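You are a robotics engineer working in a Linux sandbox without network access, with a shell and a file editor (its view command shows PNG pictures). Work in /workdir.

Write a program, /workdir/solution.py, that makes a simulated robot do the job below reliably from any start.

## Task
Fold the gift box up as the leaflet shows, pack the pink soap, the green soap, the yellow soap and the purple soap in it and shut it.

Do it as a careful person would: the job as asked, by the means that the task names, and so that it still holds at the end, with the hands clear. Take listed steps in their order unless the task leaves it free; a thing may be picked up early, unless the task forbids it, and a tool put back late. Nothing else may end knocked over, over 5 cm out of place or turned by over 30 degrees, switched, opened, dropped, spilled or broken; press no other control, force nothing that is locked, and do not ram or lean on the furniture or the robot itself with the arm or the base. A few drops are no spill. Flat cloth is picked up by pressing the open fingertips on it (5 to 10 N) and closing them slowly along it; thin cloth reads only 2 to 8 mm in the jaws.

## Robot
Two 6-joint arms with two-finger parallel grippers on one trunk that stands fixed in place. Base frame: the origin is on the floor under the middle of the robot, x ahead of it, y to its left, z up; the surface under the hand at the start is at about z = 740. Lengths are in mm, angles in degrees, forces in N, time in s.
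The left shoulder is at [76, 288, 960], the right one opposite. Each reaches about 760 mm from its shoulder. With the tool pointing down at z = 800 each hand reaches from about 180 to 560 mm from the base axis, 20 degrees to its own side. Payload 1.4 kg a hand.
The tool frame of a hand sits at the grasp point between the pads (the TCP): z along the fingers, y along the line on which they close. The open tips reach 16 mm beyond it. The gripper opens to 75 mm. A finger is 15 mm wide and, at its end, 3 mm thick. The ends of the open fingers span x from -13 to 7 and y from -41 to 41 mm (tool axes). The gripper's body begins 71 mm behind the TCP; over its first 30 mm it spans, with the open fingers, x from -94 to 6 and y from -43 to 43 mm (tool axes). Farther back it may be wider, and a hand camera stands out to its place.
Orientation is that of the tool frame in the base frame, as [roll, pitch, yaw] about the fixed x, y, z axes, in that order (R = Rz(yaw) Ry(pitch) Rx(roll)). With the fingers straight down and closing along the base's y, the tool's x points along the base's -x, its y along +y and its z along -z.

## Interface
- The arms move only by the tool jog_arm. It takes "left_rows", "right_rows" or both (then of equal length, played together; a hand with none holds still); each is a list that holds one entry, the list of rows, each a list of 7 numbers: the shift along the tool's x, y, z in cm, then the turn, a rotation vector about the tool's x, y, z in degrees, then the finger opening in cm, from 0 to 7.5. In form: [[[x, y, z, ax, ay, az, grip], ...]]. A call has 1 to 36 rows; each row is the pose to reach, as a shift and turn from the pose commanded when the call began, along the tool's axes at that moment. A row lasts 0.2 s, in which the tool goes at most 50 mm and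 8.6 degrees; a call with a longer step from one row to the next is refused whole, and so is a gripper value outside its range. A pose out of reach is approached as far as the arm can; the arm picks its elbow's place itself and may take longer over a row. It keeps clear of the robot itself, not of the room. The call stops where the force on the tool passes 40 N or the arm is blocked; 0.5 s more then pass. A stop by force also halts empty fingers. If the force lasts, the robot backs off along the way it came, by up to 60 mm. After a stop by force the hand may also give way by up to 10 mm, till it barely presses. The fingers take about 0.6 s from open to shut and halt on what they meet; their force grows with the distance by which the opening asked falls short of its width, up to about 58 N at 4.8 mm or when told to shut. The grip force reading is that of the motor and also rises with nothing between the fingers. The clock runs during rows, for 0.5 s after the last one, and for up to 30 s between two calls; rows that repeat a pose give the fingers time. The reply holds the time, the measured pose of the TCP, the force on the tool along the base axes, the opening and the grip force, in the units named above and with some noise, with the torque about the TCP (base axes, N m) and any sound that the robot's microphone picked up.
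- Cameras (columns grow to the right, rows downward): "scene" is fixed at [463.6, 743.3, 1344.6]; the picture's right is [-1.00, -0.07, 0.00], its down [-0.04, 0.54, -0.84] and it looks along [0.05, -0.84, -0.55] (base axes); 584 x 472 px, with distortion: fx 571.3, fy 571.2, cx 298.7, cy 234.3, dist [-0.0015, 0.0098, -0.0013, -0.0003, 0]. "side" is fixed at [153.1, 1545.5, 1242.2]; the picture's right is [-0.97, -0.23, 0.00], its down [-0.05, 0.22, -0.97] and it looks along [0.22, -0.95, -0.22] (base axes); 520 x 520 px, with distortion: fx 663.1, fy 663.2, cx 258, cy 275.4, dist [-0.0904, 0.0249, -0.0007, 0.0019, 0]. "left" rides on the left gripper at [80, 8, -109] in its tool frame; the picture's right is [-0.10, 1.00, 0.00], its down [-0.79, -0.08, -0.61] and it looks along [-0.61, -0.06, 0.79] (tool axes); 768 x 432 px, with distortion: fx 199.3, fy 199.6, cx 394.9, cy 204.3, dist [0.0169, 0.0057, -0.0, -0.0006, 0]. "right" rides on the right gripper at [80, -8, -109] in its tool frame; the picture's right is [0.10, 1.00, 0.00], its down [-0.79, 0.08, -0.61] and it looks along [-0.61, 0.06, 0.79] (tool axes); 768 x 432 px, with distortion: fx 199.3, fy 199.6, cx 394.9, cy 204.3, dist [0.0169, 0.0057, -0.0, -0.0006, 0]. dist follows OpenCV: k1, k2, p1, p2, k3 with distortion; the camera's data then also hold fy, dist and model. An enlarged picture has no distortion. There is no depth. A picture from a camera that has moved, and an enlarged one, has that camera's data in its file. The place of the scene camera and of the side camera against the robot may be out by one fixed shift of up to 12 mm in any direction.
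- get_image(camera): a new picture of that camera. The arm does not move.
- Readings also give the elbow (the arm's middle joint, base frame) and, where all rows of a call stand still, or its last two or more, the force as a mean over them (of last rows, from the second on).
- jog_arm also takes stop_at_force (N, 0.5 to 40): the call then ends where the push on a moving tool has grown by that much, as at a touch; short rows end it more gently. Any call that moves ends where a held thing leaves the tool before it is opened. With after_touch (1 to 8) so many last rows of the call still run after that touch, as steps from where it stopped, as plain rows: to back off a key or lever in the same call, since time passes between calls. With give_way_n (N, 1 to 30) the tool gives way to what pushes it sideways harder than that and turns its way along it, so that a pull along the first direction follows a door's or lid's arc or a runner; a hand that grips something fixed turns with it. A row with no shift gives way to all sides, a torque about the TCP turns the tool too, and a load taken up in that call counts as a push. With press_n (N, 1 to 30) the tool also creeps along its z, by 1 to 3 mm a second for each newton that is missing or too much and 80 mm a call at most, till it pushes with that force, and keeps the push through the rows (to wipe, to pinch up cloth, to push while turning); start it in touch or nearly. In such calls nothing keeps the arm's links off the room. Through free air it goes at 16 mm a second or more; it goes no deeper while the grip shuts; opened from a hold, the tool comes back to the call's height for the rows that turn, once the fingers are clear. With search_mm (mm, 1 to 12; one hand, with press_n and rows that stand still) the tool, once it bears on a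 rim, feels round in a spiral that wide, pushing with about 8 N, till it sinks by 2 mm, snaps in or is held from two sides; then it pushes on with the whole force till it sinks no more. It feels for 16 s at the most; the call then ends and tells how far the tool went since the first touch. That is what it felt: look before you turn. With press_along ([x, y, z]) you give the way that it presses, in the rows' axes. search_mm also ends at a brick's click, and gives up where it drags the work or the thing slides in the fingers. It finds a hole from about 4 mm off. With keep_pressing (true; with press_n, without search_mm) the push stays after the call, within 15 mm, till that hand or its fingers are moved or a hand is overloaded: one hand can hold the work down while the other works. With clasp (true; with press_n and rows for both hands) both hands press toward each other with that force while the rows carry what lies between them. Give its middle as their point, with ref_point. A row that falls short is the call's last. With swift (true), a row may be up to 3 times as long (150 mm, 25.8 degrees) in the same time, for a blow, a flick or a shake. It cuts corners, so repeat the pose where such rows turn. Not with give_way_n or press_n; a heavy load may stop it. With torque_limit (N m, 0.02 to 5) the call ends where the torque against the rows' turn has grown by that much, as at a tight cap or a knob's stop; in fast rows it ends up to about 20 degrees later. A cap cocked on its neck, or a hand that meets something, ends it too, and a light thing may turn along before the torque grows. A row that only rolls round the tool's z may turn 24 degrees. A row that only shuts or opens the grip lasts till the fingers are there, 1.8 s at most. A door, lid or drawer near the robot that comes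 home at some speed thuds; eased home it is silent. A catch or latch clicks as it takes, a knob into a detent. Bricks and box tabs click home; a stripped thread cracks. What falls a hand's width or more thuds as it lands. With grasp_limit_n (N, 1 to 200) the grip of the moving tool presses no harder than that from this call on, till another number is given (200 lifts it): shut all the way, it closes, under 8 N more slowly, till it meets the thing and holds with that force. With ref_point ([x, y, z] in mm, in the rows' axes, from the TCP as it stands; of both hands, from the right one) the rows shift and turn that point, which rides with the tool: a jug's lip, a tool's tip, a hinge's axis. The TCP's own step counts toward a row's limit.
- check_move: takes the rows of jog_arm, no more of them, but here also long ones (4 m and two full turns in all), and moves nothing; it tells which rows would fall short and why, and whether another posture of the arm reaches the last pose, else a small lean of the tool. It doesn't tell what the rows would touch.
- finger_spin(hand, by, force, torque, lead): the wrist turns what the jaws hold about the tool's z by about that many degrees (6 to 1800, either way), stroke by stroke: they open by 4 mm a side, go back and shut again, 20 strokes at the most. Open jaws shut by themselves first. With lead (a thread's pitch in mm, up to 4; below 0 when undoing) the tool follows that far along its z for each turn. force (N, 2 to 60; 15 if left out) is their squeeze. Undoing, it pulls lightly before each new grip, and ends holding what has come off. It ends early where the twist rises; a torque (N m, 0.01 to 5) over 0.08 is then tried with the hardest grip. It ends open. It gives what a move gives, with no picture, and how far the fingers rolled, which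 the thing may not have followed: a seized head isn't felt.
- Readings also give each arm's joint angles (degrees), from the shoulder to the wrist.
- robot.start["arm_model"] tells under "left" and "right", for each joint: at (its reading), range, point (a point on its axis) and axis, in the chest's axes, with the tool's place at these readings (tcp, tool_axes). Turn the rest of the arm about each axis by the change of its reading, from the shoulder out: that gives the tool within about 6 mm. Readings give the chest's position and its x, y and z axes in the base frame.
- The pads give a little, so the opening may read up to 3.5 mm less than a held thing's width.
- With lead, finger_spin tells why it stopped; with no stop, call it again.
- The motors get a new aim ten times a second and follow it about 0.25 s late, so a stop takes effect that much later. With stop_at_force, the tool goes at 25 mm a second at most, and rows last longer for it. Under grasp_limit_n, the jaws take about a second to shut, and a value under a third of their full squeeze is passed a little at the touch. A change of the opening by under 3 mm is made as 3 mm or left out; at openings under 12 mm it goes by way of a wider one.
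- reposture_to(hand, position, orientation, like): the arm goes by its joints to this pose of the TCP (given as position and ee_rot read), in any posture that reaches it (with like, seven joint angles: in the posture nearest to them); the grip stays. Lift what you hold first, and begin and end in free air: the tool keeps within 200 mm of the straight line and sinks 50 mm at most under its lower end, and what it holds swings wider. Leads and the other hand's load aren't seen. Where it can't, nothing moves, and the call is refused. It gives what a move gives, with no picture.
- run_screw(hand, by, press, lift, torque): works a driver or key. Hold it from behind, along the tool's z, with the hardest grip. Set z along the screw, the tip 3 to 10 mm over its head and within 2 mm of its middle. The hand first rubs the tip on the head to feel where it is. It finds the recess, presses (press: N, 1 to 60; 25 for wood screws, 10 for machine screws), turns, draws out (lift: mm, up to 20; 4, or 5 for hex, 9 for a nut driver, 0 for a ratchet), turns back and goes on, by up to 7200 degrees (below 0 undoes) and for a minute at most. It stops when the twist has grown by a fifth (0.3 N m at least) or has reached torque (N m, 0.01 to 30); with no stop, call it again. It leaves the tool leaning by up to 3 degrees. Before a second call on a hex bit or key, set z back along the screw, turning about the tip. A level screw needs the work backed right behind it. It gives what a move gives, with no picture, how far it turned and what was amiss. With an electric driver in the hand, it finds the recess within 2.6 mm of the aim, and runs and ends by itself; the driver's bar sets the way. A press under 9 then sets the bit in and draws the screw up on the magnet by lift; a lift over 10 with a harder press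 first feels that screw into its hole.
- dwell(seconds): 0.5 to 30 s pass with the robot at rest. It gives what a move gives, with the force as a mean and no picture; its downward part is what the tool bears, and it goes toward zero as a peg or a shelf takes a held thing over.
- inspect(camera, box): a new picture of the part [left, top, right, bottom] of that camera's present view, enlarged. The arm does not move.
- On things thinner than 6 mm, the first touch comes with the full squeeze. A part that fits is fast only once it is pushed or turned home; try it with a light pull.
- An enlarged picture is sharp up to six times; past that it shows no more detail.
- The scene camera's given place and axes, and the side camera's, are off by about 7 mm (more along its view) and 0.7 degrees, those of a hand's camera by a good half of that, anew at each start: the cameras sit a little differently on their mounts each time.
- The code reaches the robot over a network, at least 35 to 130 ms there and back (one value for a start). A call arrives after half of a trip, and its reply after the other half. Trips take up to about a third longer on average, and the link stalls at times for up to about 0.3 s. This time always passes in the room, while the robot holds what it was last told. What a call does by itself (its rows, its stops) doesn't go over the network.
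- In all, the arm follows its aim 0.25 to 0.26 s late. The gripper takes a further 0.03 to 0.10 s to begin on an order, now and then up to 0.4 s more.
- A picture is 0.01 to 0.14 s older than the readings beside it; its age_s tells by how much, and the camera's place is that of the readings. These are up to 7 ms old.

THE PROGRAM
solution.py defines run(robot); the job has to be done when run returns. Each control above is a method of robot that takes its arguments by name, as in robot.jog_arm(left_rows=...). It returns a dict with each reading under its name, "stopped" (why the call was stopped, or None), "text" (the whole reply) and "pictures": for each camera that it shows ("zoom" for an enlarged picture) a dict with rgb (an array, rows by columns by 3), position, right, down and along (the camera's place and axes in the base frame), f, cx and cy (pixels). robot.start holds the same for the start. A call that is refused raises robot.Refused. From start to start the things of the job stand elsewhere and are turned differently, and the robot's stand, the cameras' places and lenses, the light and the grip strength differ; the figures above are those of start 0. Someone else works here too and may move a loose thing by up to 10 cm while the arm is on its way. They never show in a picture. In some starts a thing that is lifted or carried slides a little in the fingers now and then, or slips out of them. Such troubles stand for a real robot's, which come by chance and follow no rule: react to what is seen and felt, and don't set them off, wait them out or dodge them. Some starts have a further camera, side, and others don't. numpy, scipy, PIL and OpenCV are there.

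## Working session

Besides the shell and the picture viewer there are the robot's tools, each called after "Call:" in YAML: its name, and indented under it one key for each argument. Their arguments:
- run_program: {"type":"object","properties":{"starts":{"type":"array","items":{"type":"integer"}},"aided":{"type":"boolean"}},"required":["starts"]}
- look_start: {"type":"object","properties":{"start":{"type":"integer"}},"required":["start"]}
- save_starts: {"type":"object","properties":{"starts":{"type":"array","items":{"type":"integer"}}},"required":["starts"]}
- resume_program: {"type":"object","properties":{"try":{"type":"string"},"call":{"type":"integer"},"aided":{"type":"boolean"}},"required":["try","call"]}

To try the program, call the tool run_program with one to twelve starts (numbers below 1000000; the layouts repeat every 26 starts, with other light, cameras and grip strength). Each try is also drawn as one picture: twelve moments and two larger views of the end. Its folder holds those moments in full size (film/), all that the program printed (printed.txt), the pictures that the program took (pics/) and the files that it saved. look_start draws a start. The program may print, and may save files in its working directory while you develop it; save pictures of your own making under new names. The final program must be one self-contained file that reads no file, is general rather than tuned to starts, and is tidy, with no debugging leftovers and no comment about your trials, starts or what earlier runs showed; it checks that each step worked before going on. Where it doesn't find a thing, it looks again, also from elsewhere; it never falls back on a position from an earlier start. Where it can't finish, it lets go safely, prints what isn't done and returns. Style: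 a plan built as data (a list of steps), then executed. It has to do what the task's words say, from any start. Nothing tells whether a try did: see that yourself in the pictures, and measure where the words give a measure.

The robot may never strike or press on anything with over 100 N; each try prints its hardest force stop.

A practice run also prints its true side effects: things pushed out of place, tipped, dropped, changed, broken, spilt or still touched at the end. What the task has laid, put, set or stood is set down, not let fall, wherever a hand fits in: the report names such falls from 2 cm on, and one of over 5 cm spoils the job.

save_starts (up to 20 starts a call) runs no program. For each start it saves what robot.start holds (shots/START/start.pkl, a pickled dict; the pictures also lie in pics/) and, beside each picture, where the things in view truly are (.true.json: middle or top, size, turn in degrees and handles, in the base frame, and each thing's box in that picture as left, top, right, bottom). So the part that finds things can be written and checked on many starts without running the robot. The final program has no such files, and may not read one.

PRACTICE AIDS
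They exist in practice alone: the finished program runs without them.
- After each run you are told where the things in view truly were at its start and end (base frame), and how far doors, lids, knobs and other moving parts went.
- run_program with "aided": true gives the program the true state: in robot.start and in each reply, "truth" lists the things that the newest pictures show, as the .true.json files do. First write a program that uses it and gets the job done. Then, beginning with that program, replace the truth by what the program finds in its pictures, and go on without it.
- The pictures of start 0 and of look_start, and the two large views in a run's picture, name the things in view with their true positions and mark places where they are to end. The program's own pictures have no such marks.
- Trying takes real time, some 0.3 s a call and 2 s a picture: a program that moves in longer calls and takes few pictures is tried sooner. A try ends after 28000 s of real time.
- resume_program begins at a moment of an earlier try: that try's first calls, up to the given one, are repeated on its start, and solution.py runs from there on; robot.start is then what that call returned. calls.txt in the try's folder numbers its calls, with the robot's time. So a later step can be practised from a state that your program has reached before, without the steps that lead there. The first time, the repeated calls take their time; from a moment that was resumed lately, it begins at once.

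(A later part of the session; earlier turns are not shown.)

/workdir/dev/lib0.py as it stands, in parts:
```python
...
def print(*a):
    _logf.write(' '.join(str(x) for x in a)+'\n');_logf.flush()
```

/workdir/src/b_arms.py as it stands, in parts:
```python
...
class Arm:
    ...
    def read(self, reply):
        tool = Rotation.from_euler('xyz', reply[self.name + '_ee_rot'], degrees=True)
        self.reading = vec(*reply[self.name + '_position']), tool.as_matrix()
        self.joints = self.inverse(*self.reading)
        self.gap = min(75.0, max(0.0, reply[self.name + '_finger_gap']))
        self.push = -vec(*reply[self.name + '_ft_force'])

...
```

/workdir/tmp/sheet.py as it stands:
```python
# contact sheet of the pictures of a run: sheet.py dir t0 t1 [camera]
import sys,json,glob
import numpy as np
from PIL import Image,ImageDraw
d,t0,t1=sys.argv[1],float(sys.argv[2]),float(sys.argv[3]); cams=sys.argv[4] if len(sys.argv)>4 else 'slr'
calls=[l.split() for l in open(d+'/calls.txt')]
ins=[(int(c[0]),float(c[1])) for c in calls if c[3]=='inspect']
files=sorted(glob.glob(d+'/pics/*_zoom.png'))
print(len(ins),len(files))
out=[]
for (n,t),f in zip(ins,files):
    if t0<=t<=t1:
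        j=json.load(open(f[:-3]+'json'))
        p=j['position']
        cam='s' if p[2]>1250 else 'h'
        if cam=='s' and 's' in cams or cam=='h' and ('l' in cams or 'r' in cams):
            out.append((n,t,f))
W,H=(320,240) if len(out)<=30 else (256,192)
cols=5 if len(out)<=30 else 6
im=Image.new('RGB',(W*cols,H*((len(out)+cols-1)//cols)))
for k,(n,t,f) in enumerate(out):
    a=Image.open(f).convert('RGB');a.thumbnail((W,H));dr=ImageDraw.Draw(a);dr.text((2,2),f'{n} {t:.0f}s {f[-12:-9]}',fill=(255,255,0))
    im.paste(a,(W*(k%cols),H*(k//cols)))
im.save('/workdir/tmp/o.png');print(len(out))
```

View /workdir/tmp/o.png

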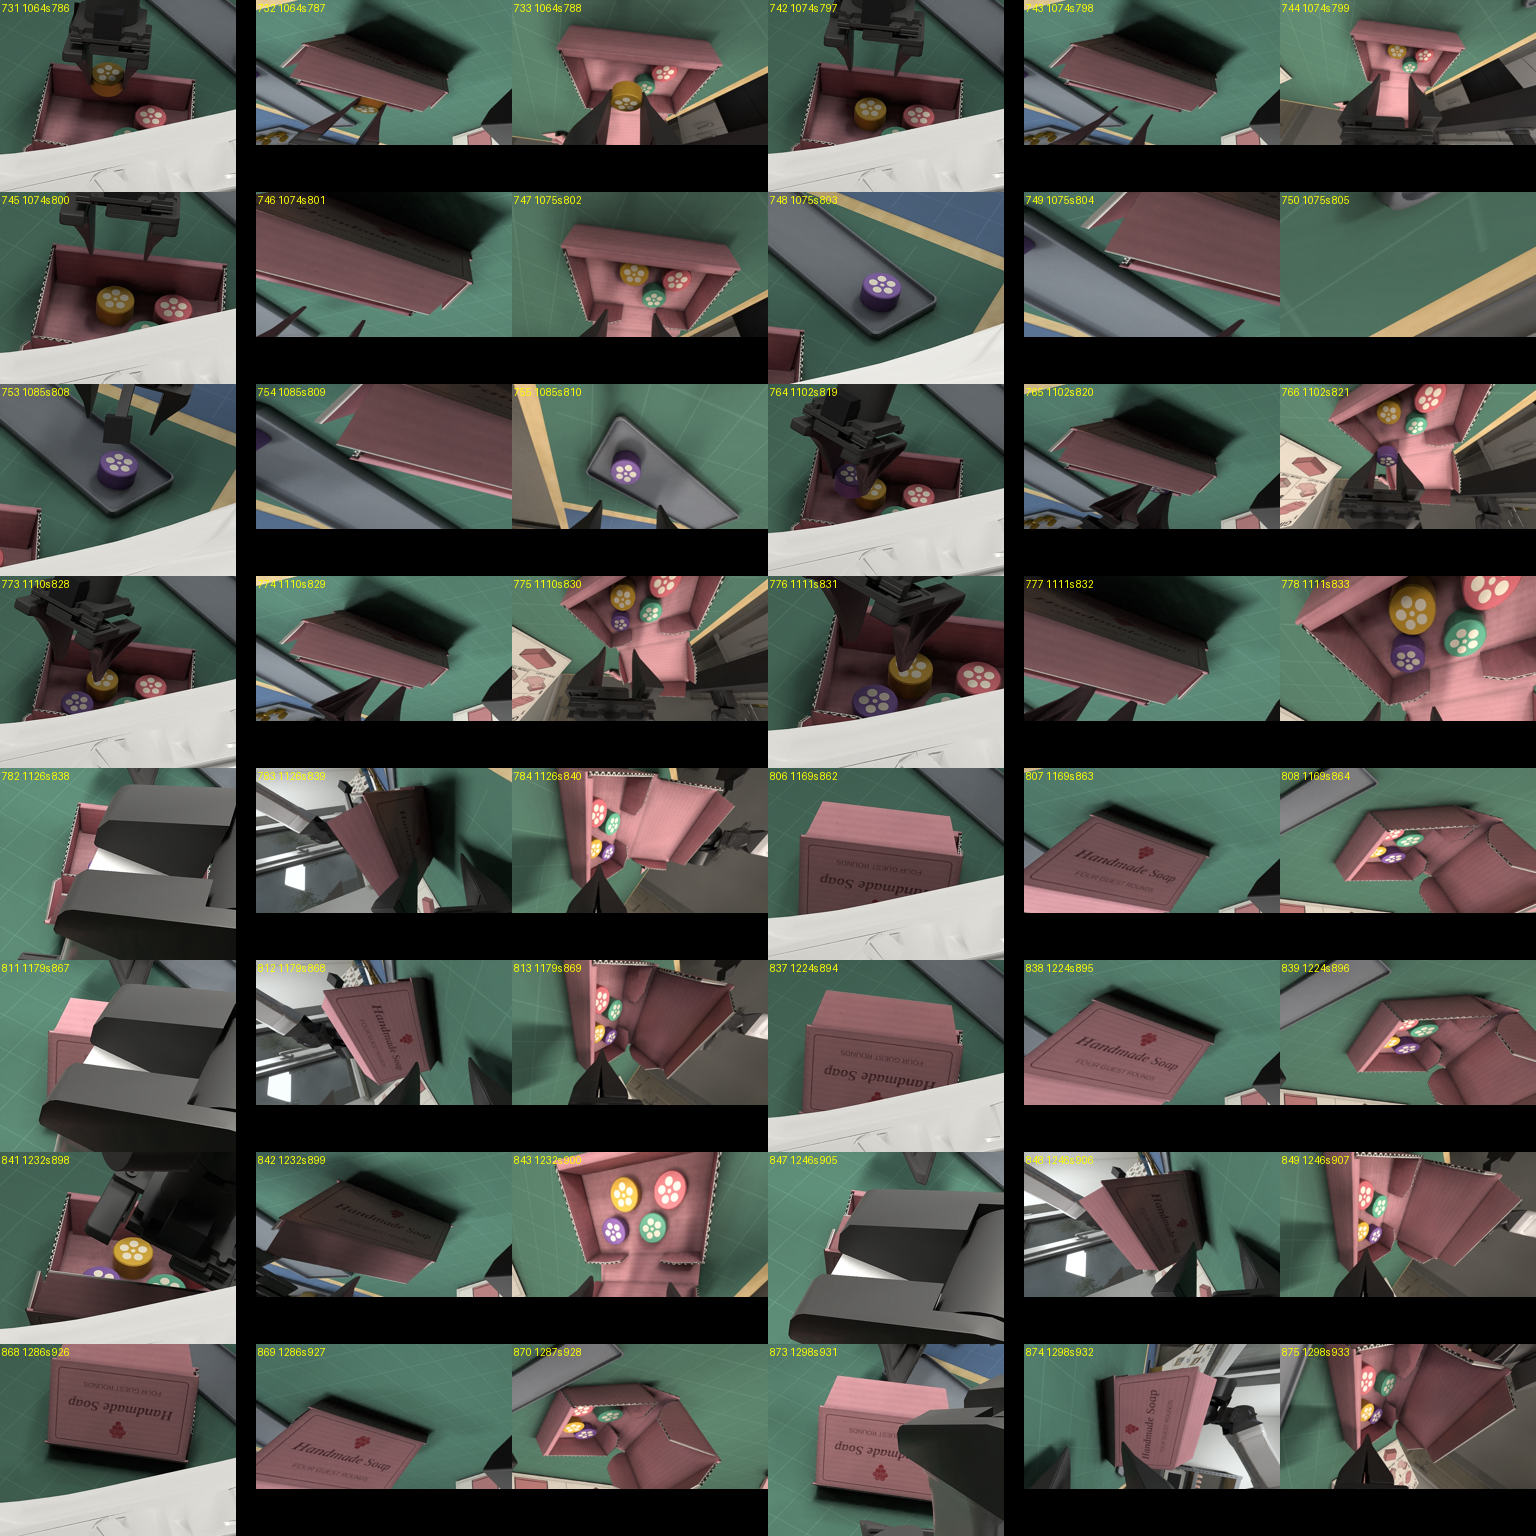

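```bash
cd /workdir && for s in 109 110 111; do cat runs/071_start$s/printed.txt; tail -1 runs/071_start$s/calls.txt; done; grep -n dwell runs/071_start109/calls.txt | tr '\n' ';'; echo; grep -n dwell runs/071_start110/calls.txt | tr '\n' ';'; echo;  grep -n dwell runs/071_start111/calls.txt | tr '\n' ';'; sed -n 345,395p src/h_folding.py
```

```text
Stopped: it did not work to shut the lid. Not done: shut the lid
1033 1419.2 s inspect
Stopped: it did not work to roll the front wall over the ears. Not done: roll the front wall over the ears, click the tabs into their slots, fold the left wing up, fold the right wing up, fold the flap up, raise the back wall, pack the pink soap, pack the green soap, pack the yellow soap, pack the purple soap, shut the lid
764 1260.4 s inspect
Stopped: it did not work to roll the front wall over the ears. Not done: roll the front wall over the ears, click the tabs into their slots, fold the left wing up, fold the right wing up, fold the flap up, fold the right back ear in, raise the back wall, pack the pink soap, pack the green soap, pack the yellow soap, pack the purple soap, shut the lid
807 1274.9 s inspect
69:69 135.0 s dwell;87:87 158.1 s dwell;103:103 179.7 s dwell;116:116 197.2 s dwell;147:147 246.7 s dwell;162:162 266.3 s dwell;177:177 287.3 s dwell;190:190 304.6 s dwell;213:213 341.6 s dwell;237:237 389.5 s dwell;283:283 475.5 s dwell;310:310 529.0 s dwell;338:338 582.0 s dwell;396:396 680.4 s dwell;414:414 702.4 s dwell;431:431 723.8 s dwell;444:444 740.5 s dwell;473:473 778.5 s dwell;488:488 798.2 s dwell;505:505 819.8 s dwell;518:518 836.0 s dwell;533:533 858.7 s dwell;548:548 878.3 s dwell;566:566 901.4 s dwell;647:647 976.1 s dwell;900:900 1177.5 s dwell;926:926 1226.8 s dwell;956:956 1281.9 s dwell;991:991 1349.2 s dwell;
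69:69 142.8 s dwell;84:84 163.8 s dwell;99:99 184.8 s dwell;114:114 205.2 s dwell;143:143 246.8 s dwell;158:158 268.1 s dwell;174:174 290.3 s dwell;189:189 310.2 s dwell;211:211 348.4 s dwell;240:240 403.1 s dwell;283:283 487.8 s dwell;310:310 541.9 s dwell;338:338 596.6 s dwell;
68:68 131.3 s dwell;82:82 148.8 s dwell;97:97 168.0 s dwell;110:110 185.1 s dwell;139:139 221.6 s dwell;154:154 240.7 s dwell;169:169 260.8 s dwell;182:182 278.0 s dwell;202:202 313.3 s dwell;248:248 398.1 s dwell;273:273 446.9 s dwell;319:319 526.7 s dwell;349:349 587.1 s dwell;    return {'front wall': wall, 'wall top': top, 'inner wall': curl - top}


def raising(x, closing, tilt, wall, off=0.0):
    """Closed fingers that push the front wall up to an angle by the far end of its card."""
    axes = leaning(-90, np.interp(wall, [20, 60], [40, 30]), closing, tilt)
    push = 0 if off else np.interp(wall, [70, 80, 91], [2.5, 3, 5.5])
    return touching(roll_folds(wall, 4 if off else 22), 'inner wall', (x, -144), axes, push, off)


def front_options(box, aims_of, offsets, lift):
    """The ways of a hand at the front wall, offset toward a side, and of one that holds that."""
    options = []
    for side in ('left side', 'right side'):
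        ways = []
        for x, (closing, tilt) in itertools.product(offsets, TILTS):
            detail = x * sign_of(side), closing, tilt
            ways.append(Way(0.1 * abs(tilt) + 0.05 * abs(x), aims_of(*detail), detail))
        options.append((ways, side_ways(box, side, (22, 6), (-30, -15, 0),
                                        lambda grip: [above(grip, lift), grip.but(force=-20 * UP)])))
    return options


class FrontWall(Step):
    """Raise the front wall.

    The hand behind lifts the box by a side, so that the other can get a fingertip under
    the card, and then holds it down.
    """
    loose = [[{'front wall': wall, 'wall top': top, 'inner wall': inner}
              for wall in np.arange(2, 91, 8.0)
              for top, inner in ((3, 3), (25, 10), (50, 12), (55, 38), (46, 62), (80, 99), (90, 89))
              if wall > 85 or top + inner < 160]]

    def __str__(self):
        return 'raise the front wall'

    def done(self, work):
        return work.box.angles['front wall'] > 35

    @staticmethod
    def under(x, closing, tilt):
        low = leaning(-90, 40, closing, tilt)
        return [Aim(vec(x, -183, 10), low), Aim(vec(x, -153, 9), low),
                Aim(vec(x, -149, 14), low, force=Y + UP)]

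    def options(self, work):
        def aims(*detail):
            low = self.under(*detail)[0]
            return [above(low, 40), low, raising(*detail, 50), raising(*detail, 91)]
```

View /workdir/runs/071_start109/film.png

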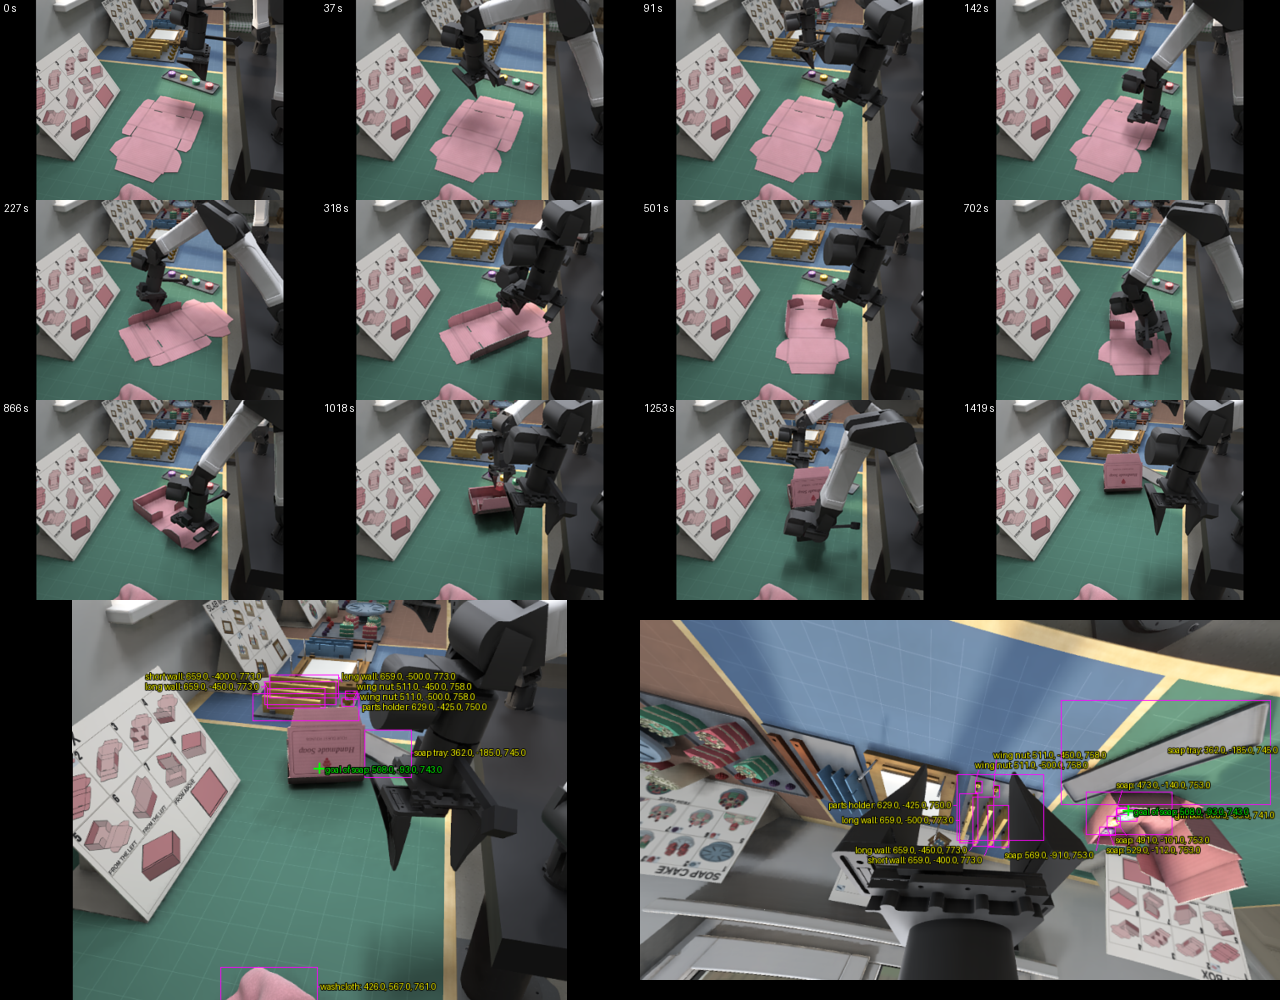

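```bash
cd /workdir && python3 tmp/sheet.py runs/071_start109 1140 1300 && cp tmp/o.png tmp/o1.png && python3 tmp/sheet.py runs/071_start110 590 800 && cp tmp/o.png tmp/o2.png &&  python3 tmp/sheet.py runs/071_start111 580 800 && cp tmp/o.png tmp/o3.png
```

```text
475 475
18
157 157
18
178 178
27
```

View /workdir/tmp/o1.png

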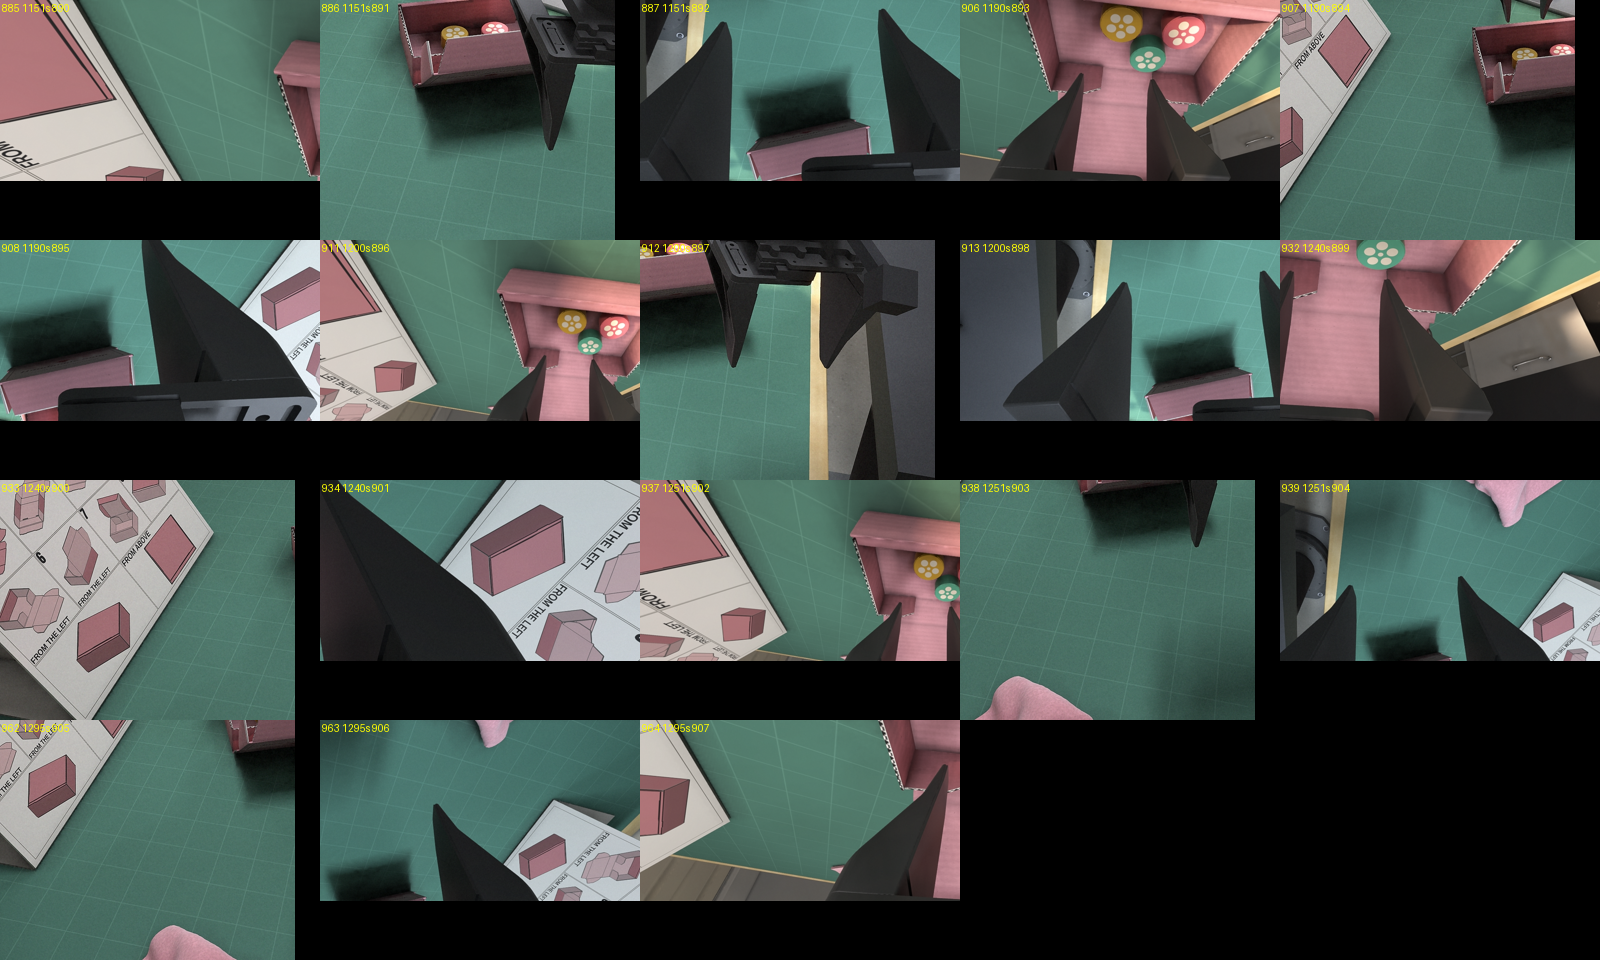

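View /workdir/tmp/o2.png

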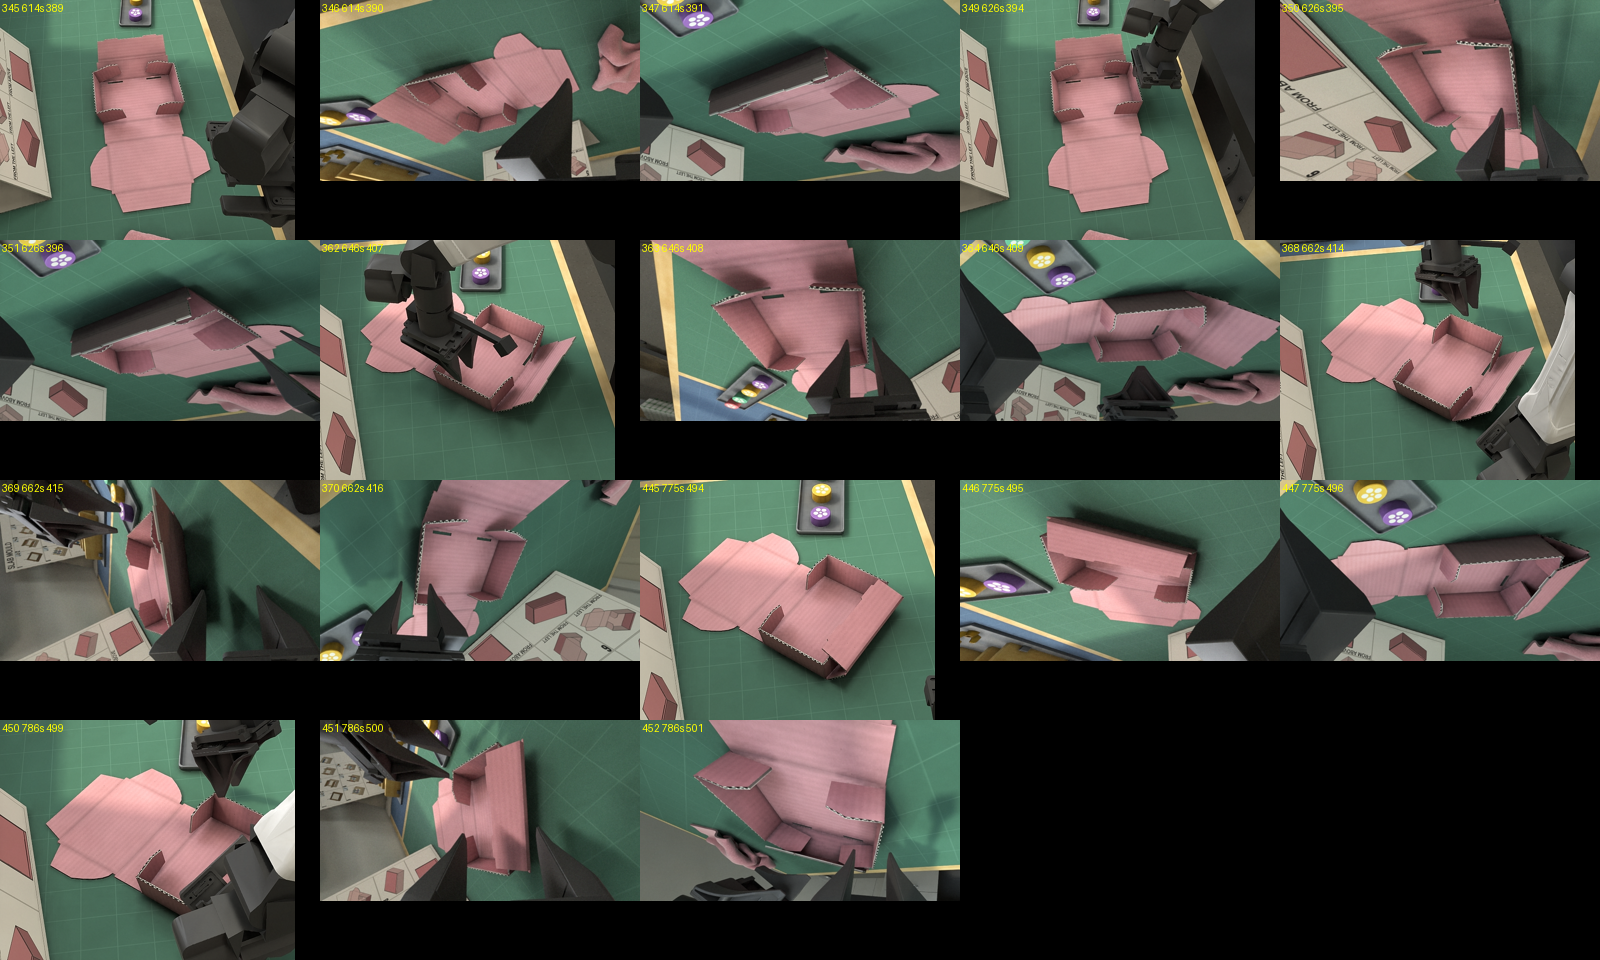

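View /workdir/tmp/o3.png

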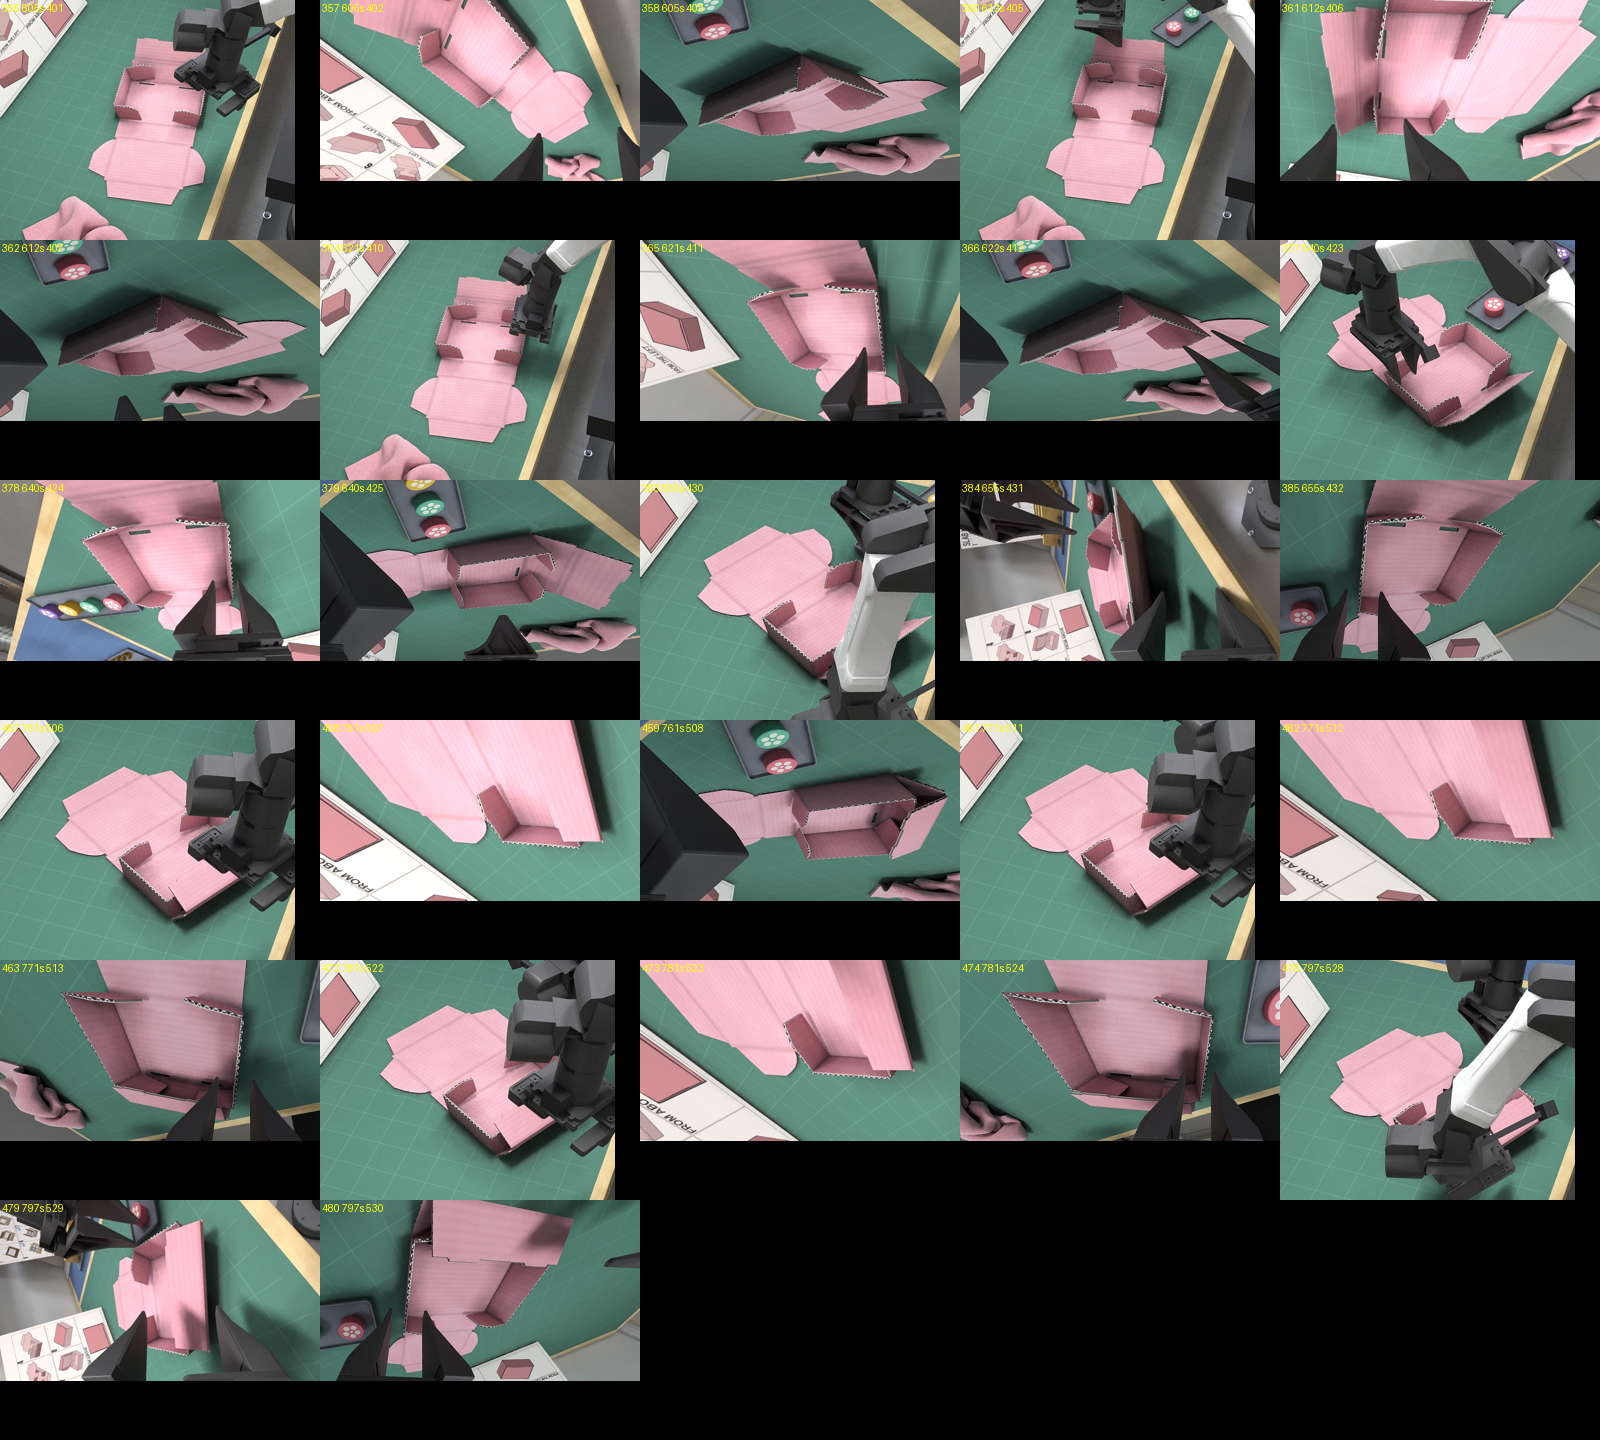

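```bash
cd /workdir && sed -i "s|files=sorted(glob.glob(d+'/pics/\*_zoom.png'))|files=sorted(glob.glob(d+'/pics/*_zoom.png'),key=lambda f:int(f.split('/')[-1].split('_')[0]))|" tmp/sheet.py && grep -n -A14 "roll the front" runs/069_start51/log.txt | cut -c1-250 | head -60; ls runs | grep -E '^0(6[6-9]|70)'
```

```text
138: 654 == roll the front wall over the ears [375.3  71.  -21. ] real 1027
139- 661   way right [0, 90, 0] cost 0.0 rating [12.]
140- 661   way left ['left side', 22, -30, True] cost 3.6 rating [12.]
141- 671   look [134, 135, 136] 840 0.88 [] [374.9  70.5 -20.9]  err [-2.1  2.5  0.1] 
142- 676     settled right 2 [-1.2 -0.1 -0.6]
143- 677     settled left 1 [ 0.6 -0.1  0.5]
144- 689     90 90.5 79.2 15.0 tab -4.7 46.6 r lag [-2 -1 1] F [-0 -1 -8] g 60.5 tip [3 -52 38] z [0 25 -52]  
145- 692     TEXT stopped in row 10 (right hand): the held thing left the tool; the commanded pose is now the measured one
146- 692     curled 88.7 94.7 64.1 tab -36.8 2.9 r lag [0 0 0] F [-1 -1 -0] g 20.2 tip [0 -50 25] z [-1 5 -57]  tilt 1
147- 695     shut 90.1 67.9 112.1 tab -55.3 2.0 r lag [-1 -3 -3] F [-2 -2 1] g 8.4 tip [1 -55 27] z [0 0 -57]  
148- 698     rocked 6 90.5 76.7 103.7 tab -55.3 1.0 r lag [0 -2 -0] F [1 2 -17] g 10.1 tip [-0 -57 28] z [-0 -6 -57]  
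149- 699     TEXT heard: click, click
150- 699     rocked 9 90.6 81.3 99.2 tab -55.3 0.5 r lag [1 -2 -0] F [2 1 -18] g 11.3 tip [-1 -58 28] z [-0 -8 -57]  
151- 702     opened 89.5 80.6 98.4 tab -54.0 0.7 r lag [1 2 3] F [3 5 -0] g 28.3 tip [-1 -62 25] z [0 -10 -56]  tilt 1
152- 704     out 89.5 80.6 98.4 tab -54.0 0.7 r lag [0 0 3] F [0 1 1] g 28.3 tip [-0 -58 70] z [0 -0 -57]  tilt 1
066_start24
066_start26
066_start35
066_start39
066_start43
066_start48
067_start27
067_start28
067_start29
067_start30
067_start32
067_start48
068_start33
068_start34
068_start36
068_start38
068_start40
068_start41
068_start44
068_start45
068_start61
069_start46
069_start47
069_start49
069_start51
069_start57
069_start63
069_start64
069_start65
069_start68
069_start70
069_start71
070_start59
070_start75
070_start83
070_start89
070_start90
070_start91
```

```bash
cd /workdir && for d in runs/06[7-9]_* runs/070_*; do [ -f $d/log.txt ] && python3 - "$d" <<'E'
import sys,re
d=sys.argv[1];L=open(d+'/log.txt').read().split('\n')
for i,l in enumerate(L):
    if '== roll the' in l:
        blk=[]
        for m in L[i+1:]:
            if '==' in m: break
            blk.append(m)
        ways=[re.sub(r'.*way (\w+) (\[.*?\]).*rating (.*)',r'\1\2\3',m) for m in blk if ' way ' in m]
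        print(d[5:],re.search(r'\[.*\]',l).group(0),' '.join(ways),'shuts',sum(' shut ' in m for m in blk),'rocks',sum('rocked' in m for m in blk),'clicks',sum(m.count('click') for m in blk), [m[7:60] for m in blk if 'SETBACK' in m])
E
done
```

```text
067_start27 [339.1 157.5 -21.3] right[25, 270, 0][5.] left['left side', 6, -30, True][12.] shuts 1 rocks 3 clicks 2 []
067_start28 [ 398.5  152.9 -134.8] left[-25, 270, 30][12.] right['right side', 22, -30, True][10.9] shuts 1 rocks 2 clicks 2 []
067_start29 [404.8 153.8 210.8] left[-25, 270, 20][12.] right['right side', 22, -30, True][5.4] shuts 1 rocks 2 clicks 2 []
067_start30 [464.6  57.5 -21.4] right[25, 90, -20][6.1] left['left side', 22, -30, True][12.] shuts 1 rocks 2 clicks 2 []
067_start32 [450.6 162.  219. ] left[-25, 270, 20][10.2] right['right side', 22, 0, False][6.2] shuts 1 rocks 2 clicks 2 []
067_start32 [451.3 161.  219.6] left[-25, 270, 20][10.4] right['right side', 22, 0, False][6.4] shuts 1 rocks 1 clicks 0 []
067_start48 [363.2 111.1 -20.1] right[25, 90, -10][10.6] left['left side', 22, -30, True][12.] shuts 1 rocks 2 clicks 2 []
068_start33 [ 439.9  125.2 -128. ] left[-25, 270, 30][12.] right['right side', 6, -30, True][6.4] shuts 1 rocks 2 clicks 2 []
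068_start34 [ 408.    93.3 -139.1] left[-25, 270, 30][12.] right['right side', 22, -30, True][12.] shuts 1 rocks 3 clicks 2 []
068_start36 [431.7  67.4 -11.1] right[0, 90, -10][12.] left['left side', 22, -30, True][12.] shuts 1 rocks 2 clicks 2 []
068_start40 [378.1 101.1 -22.4] right[25, 90, -10][12.] left['left side', 22, -30, True][12.] shuts 1 rocks 2 clicks 2 []
068_start41 [369.8  87.8 -19.1] right[25, 90, 0][12.] left['left side', 22, -30, True][12.] shuts 1 rocks 3 clicks 2 []
068_start45 [384.4 113.1 -14. ] right[0, 90, -10][12.] left['left side', 22, -30, True][12.] shuts 1 rocks 2 clicks 2 []
069_start46 [433.3  86.4   4. ] right[0, 90, -10][12.] left['left side', 22, -30, True][4.4] shuts 1 rocks 3 clicks 2 []
069_start47 [420.3  81.8  -2.1] right[0, 90, -10][12.] left['left side', 22, -30, True][12.] shuts 1 rocks 3 clicks 2 []
069_start51 [375.3  71.  -21. ] right[0, 90, 0][12.] left['left side', 22, -30, True][12.] shuts 1 rocks 2 clicks 2 []
069_start57 [408.2 145.9 208.5] left[-25, 270, 20][12.] right['right side', 22, -30, True][3.6] shuts 1 rocks 2 clicks 2 []
069_start64 [352.5 176.1 -11.5] right[-25, 270, 10][5.5] left['right side', 22, -30, False][12.] shuts 1 rocks 3 clicks 2 []
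069_start65 [405.3  81.1 211.3] left[-25, 270, 20][11.9] right['right side', 22, -30, True][12.] shuts 1 rocks 2 clicks 2 []
069_start68 [409.4  96.6 -23.5] right[25, 90, -20][9.6] left['left side', 22, -30, True][12.] shuts 1 rocks 2 clicks 2 []
069_start70 [ 421.5  166.6 -127.3] left[-25, 270, 30][12.] right['right side', 22, -30, True][8.6] shuts 1 rocks 3 clicks 2 []
069_start71 [387.7 111.7 -12.7] right[0, 90, -10][12.] left['left side', 22, -30, True][12.] shuts 1 rocks 2 clicks 2 []
070_start59 [ 430.7  162.9 -119. ] left[-25, 270, 30][7.9] right['right side', 6, 0, False][10.9] shuts 1 rocks 2 clicks 2 []
070_start75 [387.6 119.5  -6.5] right[0, 90, -10][12.] left['left side', 22, -30, True][12.] shuts 1 rocks 2 clicks 2 []
070_start83 [443.  134.8 209.2] left[0, 270, 20][9.7] right['right side', 22, -30, True][3.6] shuts 1 rocks 2 clicks 2 []
070_start89 [ 475.2  102.7 -106.4] left[-25, 270, 30][12.] right['right side', 6, 0, False][10.1] shuts 2 rocks 6 clicks 2 []
070_start90 [344.2 158.7 348.5] right[-25, 270, 0][6.] left['right side', 22, -30, False][12.] shuts 1 rocks 3 clicks 2 []
070_start91 [405.5  79.3 212.2] left[-25, 270, 20][12.] right['right side', 22, -30, True][12.] shuts 1 rocks 2 clicks 2 []
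```

```bash
cd /workdir && for d in runs/06[6-9]_* runs/070_*; do [ -f $d/log.txt ] && python3 - "$d" <<'E'
import sys,re
d=sys.argv[1];L=open(d+'/log.txt').read().split('\n')
for i,l in enumerate(L):
    if '== shut the' in l:
        blk=[]
        for m in L[i+1:]:
            if '==' in m: break
            blk.append(m)
        ways=[re.sub(r'.*way (\w+) (\[.*?\]).*rating (.*)',r'\1\2\3',m) for m in blk if ' way ' in m]
        print(d[5:],re.search(r'\[.*\]',l).group(0),' '.join(ways), [m[7:60] for m in blk if 'SETBACK' in m], [m[9:50] for m in blk if ' home ' in m])
E
done;  grep -n -A22 "== shut the" runs/069_start51/log.txt | cut -c1-250 | head -60
```

```text
066_start24 [436.3  44.5  13.5] right[90, 0][12.] left[90, 0][12.] [] ['home l lag [-2 -7 1] F [1 -3 -11] g 62.0 ']
066_start26 [438.9   0.9  14.5] right[90, 0][12.] left[90, 0][12.] [] ['home l lag [1 -3 -1] F [1 -1 -12] g 61.9 ']
066_start35 [407.7  37.6  15.5] right[90, 0][12.] left[90, 0][12.] [] ['home l lag [-1 -3 -2] F [1 -1 -12] g 61.7']
066_start43 [395.5 107.6  -3.4] right[90, 0][12.] left[90, -10][12.] [] ['home l lag [-1 -7 -1] F [0 -1 -11] g 62.3']
067_start27 [387.8 107.2  13.8] right[90, 0][12.] left[90, 0][12.] [] ['home l lag [-5 -3 -0] F [0 -1 -11] g 62.1']
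067_start28 [344.5 118.4  -6. ] right[90, 0][12.] left[90, 0][6.8] [] ['home l lag [2 -5 -0] F [1 -1 -12] g 62.0 ']
067_start29 [367.3 157.9 359.6] right[90, 0][12.] left[90, -10][12.] [] ['home l lag [-1 -7 0] F [1 -1 -12] g 61.8 ']
067_start30 [384.3 106.    4.7] right[90, 0][12.] left[90, 0][12.] [] ['home l lag [2 -5 -1] F [1 -1 -12] g 61.9 ']
067_start32 [376.6 134.7 359.4] right[90, 0][12.] left[90, 0][6.8] [] ['home l lag [1 -5 -0] F [1 -0 -11] g 62.2 ']
067_start48 [397.6  82.2  12.1] right[90, 0][12.] left[90, 0][12.] [] ['home l lag [-2 -6 -1] F [1 -1 -12] g 61.4']
068_start33 [ 357.1  127.1 -357.4] right[90, 0][12.] left[90, 0][12.] [] ['home l lag [2 -5 -1] F [1 -0 -11] g 61.6 ']
068_start34 [337.1 111.8  -8.4] right[90, 0][12.] left[90, -10][12.] [] ['home l lag [-2 -5 -1] F [0 -0 -10] g 61.7']
068_start36 [443.9  40.9  19.3] right[90, 0][12.] left[90, 0][12.] [] ['home l lag [1 -5 -1] F [1 -1 -12] g 62.0 ']
068_start40 [431.4  49.7  17.8] right[90, 0][12.] left[90, 0][12.] [] ['home l lag [-2 -5 -1] F [1 0 -12] g 61.8 ']
068_start41 [455.5  43.9  18.3] right[90, 0][12.] left[90, 0][12.] [] ['home l lag [-1 -4 -1] F [-1 0 -12] g 61.5']
069_start46 [447.   20.9  23.1] right[90, -10][12.] left[90, 0][12.] [] ['home l lag [-0 -5 -1] F [-0 -1 -12] g 62.']
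069_start47 [459.1  14.4  26.5] right[90, -10][12.] left[90, 0][12.] [] ['home l lag [-1 -4 0] F [1 -1 -10] g 62.0 ']
069_start51 [457.7   8.7  19.6] right[90, -10][12.] left[90, 0][12.] [] ['home l lag [1 -6 2] F [1 -2 -11] g 62.2 t']
069_start57 [348.6 150.5 357.2] right[90, 0][12.] left[90, -10][12.] [] ['home l lag [-1 -4 -1] F [0 1 -12] g 62.1 ']
069_start64 [381.1 112.8   7.5] right[90, 0][12.] left[90, 0][12.] [] ['home l lag [-1 -6 -0] F [1 -0 -11] g 62.0']
069_start65 [352.6  95.7 181.6] left[270, 0][12.] right[270, 0][12.] [] ['home r lag [-2 -7 1] F [-1 -4 -11] g 61.9']
069_start68 [440.5  77.9  19. ] right[90, -10][12.] left[90, 0][12.] [] ['home l lag [-1 -5 -0] F [0 -1 -11] g 62.0']
069_start70 [ 407.5  110.4 -356.8] right[90, 0][12.] left[90, 0][11.1] [] ['home l lag [1 -4 -1] F [1 -1 -12] g 62.0 ']
069_start71 [447.   20.4  18.7] right[90, -10][12.] left[90, 0][12.] [] ['home l lag [-3 -3 -1] F [1 -1 -11] g 61.7']
070_start75 [436.2  33.8  17.9] right[90, 0][12.] left[90, 0][12.] [] ['home l lag [-0 -4 -1] F [-0 -1 -11] g 61.']
070_start83 [343.7 133.9 358.6] right[90, 0][12.] left[90, 0][7.8] ['TBACK the box is not where it was'] []
070_start83 [344.  133.9 358.6] right[90, -10][12.] left[90, 0][7.6] ['TBACK the box is not where it was'] []
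070_start83 [384.   91.3 368.4] right[90, -30][9.9] left[90, 0][12.] ['TBACK the arm stopped (stopped in row 6 (left hand): '] []
070_start83 [385.8  92.2 368.9] right[90, -30][9.9] left[90, 0][12.] ['TBACK the box is not where it was'] []
070_start90 [372.3 111.5 365.3] right[90, 0][12.] left[90, 0][12.] [] ['home l lag [0 -5 1] F [1 -1 -10] g 61.5 t']
070_start91 [418.2 108.1 161. ] left[270, -10][12.] right[270, -10][12.] [] ['home r lag [-2 -7 -0] F [-1 -2 -12] g 62.']
315:1207 == shut the lid [457.7   8.7  19.6] real 1820
316-1212   way right [90, -10] cost 2.0 rating [12.]
317-1212   way left [90, 0] cost 0.0 rating [12.]
318-1221   look [305, 306, 307] 765 0.87 [] [457.8   9.2  19.6]  err [-1.2  3.2  0.6] top:89 fe+:90 fe-:90
319-1225     settled right 2 [-0.7 -0.2 -0.7]
320-1227     settled left 1 [-1.2  0.6 -0.7]
321-1236     swung l lag [1 -4 5] F [3 -4 -7] g 61.9 tip [-1 32 64] z [0 -26 -51] back=88 flap=50 lid=66 
322-1240     push r lag [1 2 -2] F [0 1 -1] g 0.0 tip [-1 -61 93] z [10 40 -40] back=88 w-=89 flap=50 lid=65 w+=92 
323-1241     push r lag [1 1 1] F [5 2 -1] g 0.0 tip [-1 -55 83] z [10 40 -40] back=89 flap=77 lid=66 
324-1242     push r lag [2 -1 -2] F [-4 5 -2] g 0.0 tip [-2 -46 77] z [10 40 -40] back=90 flap=108 lid=65 
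325-1243     push r lag [3 -2 -1] F [0 4 -1] g 0.0 tip [-3 -48 67] z [10 40 -40] back=90 flap=111 lid=70 
326-1244     push r lag [3 -3 1] F [-2 4 1] g 0.0 tip [-3 -48 55] z [10 40 -40] back=90 flap=115 lid=77 
327-1246     out l lag [2 -6 3] F [0 -4 -11] g 62.2 tip [-2 31 56] z [0 -12 -56] back=86 w-=89 flap=93 lid=83 w+=92 
328-1252     home l lag [1 -6 2] F [1 -2 -11] g 62.2 tip [-2 30 48] z [0 1 -57] back=88 w-=89 flap=84 lid=96 w+=91 
329-1265   look [308, 309, 310] 927 0.80 [227] [458.6   8.9  19.7] back=86 lid=91 flap=86 err [-0.4  2.9 -0.3] 
```

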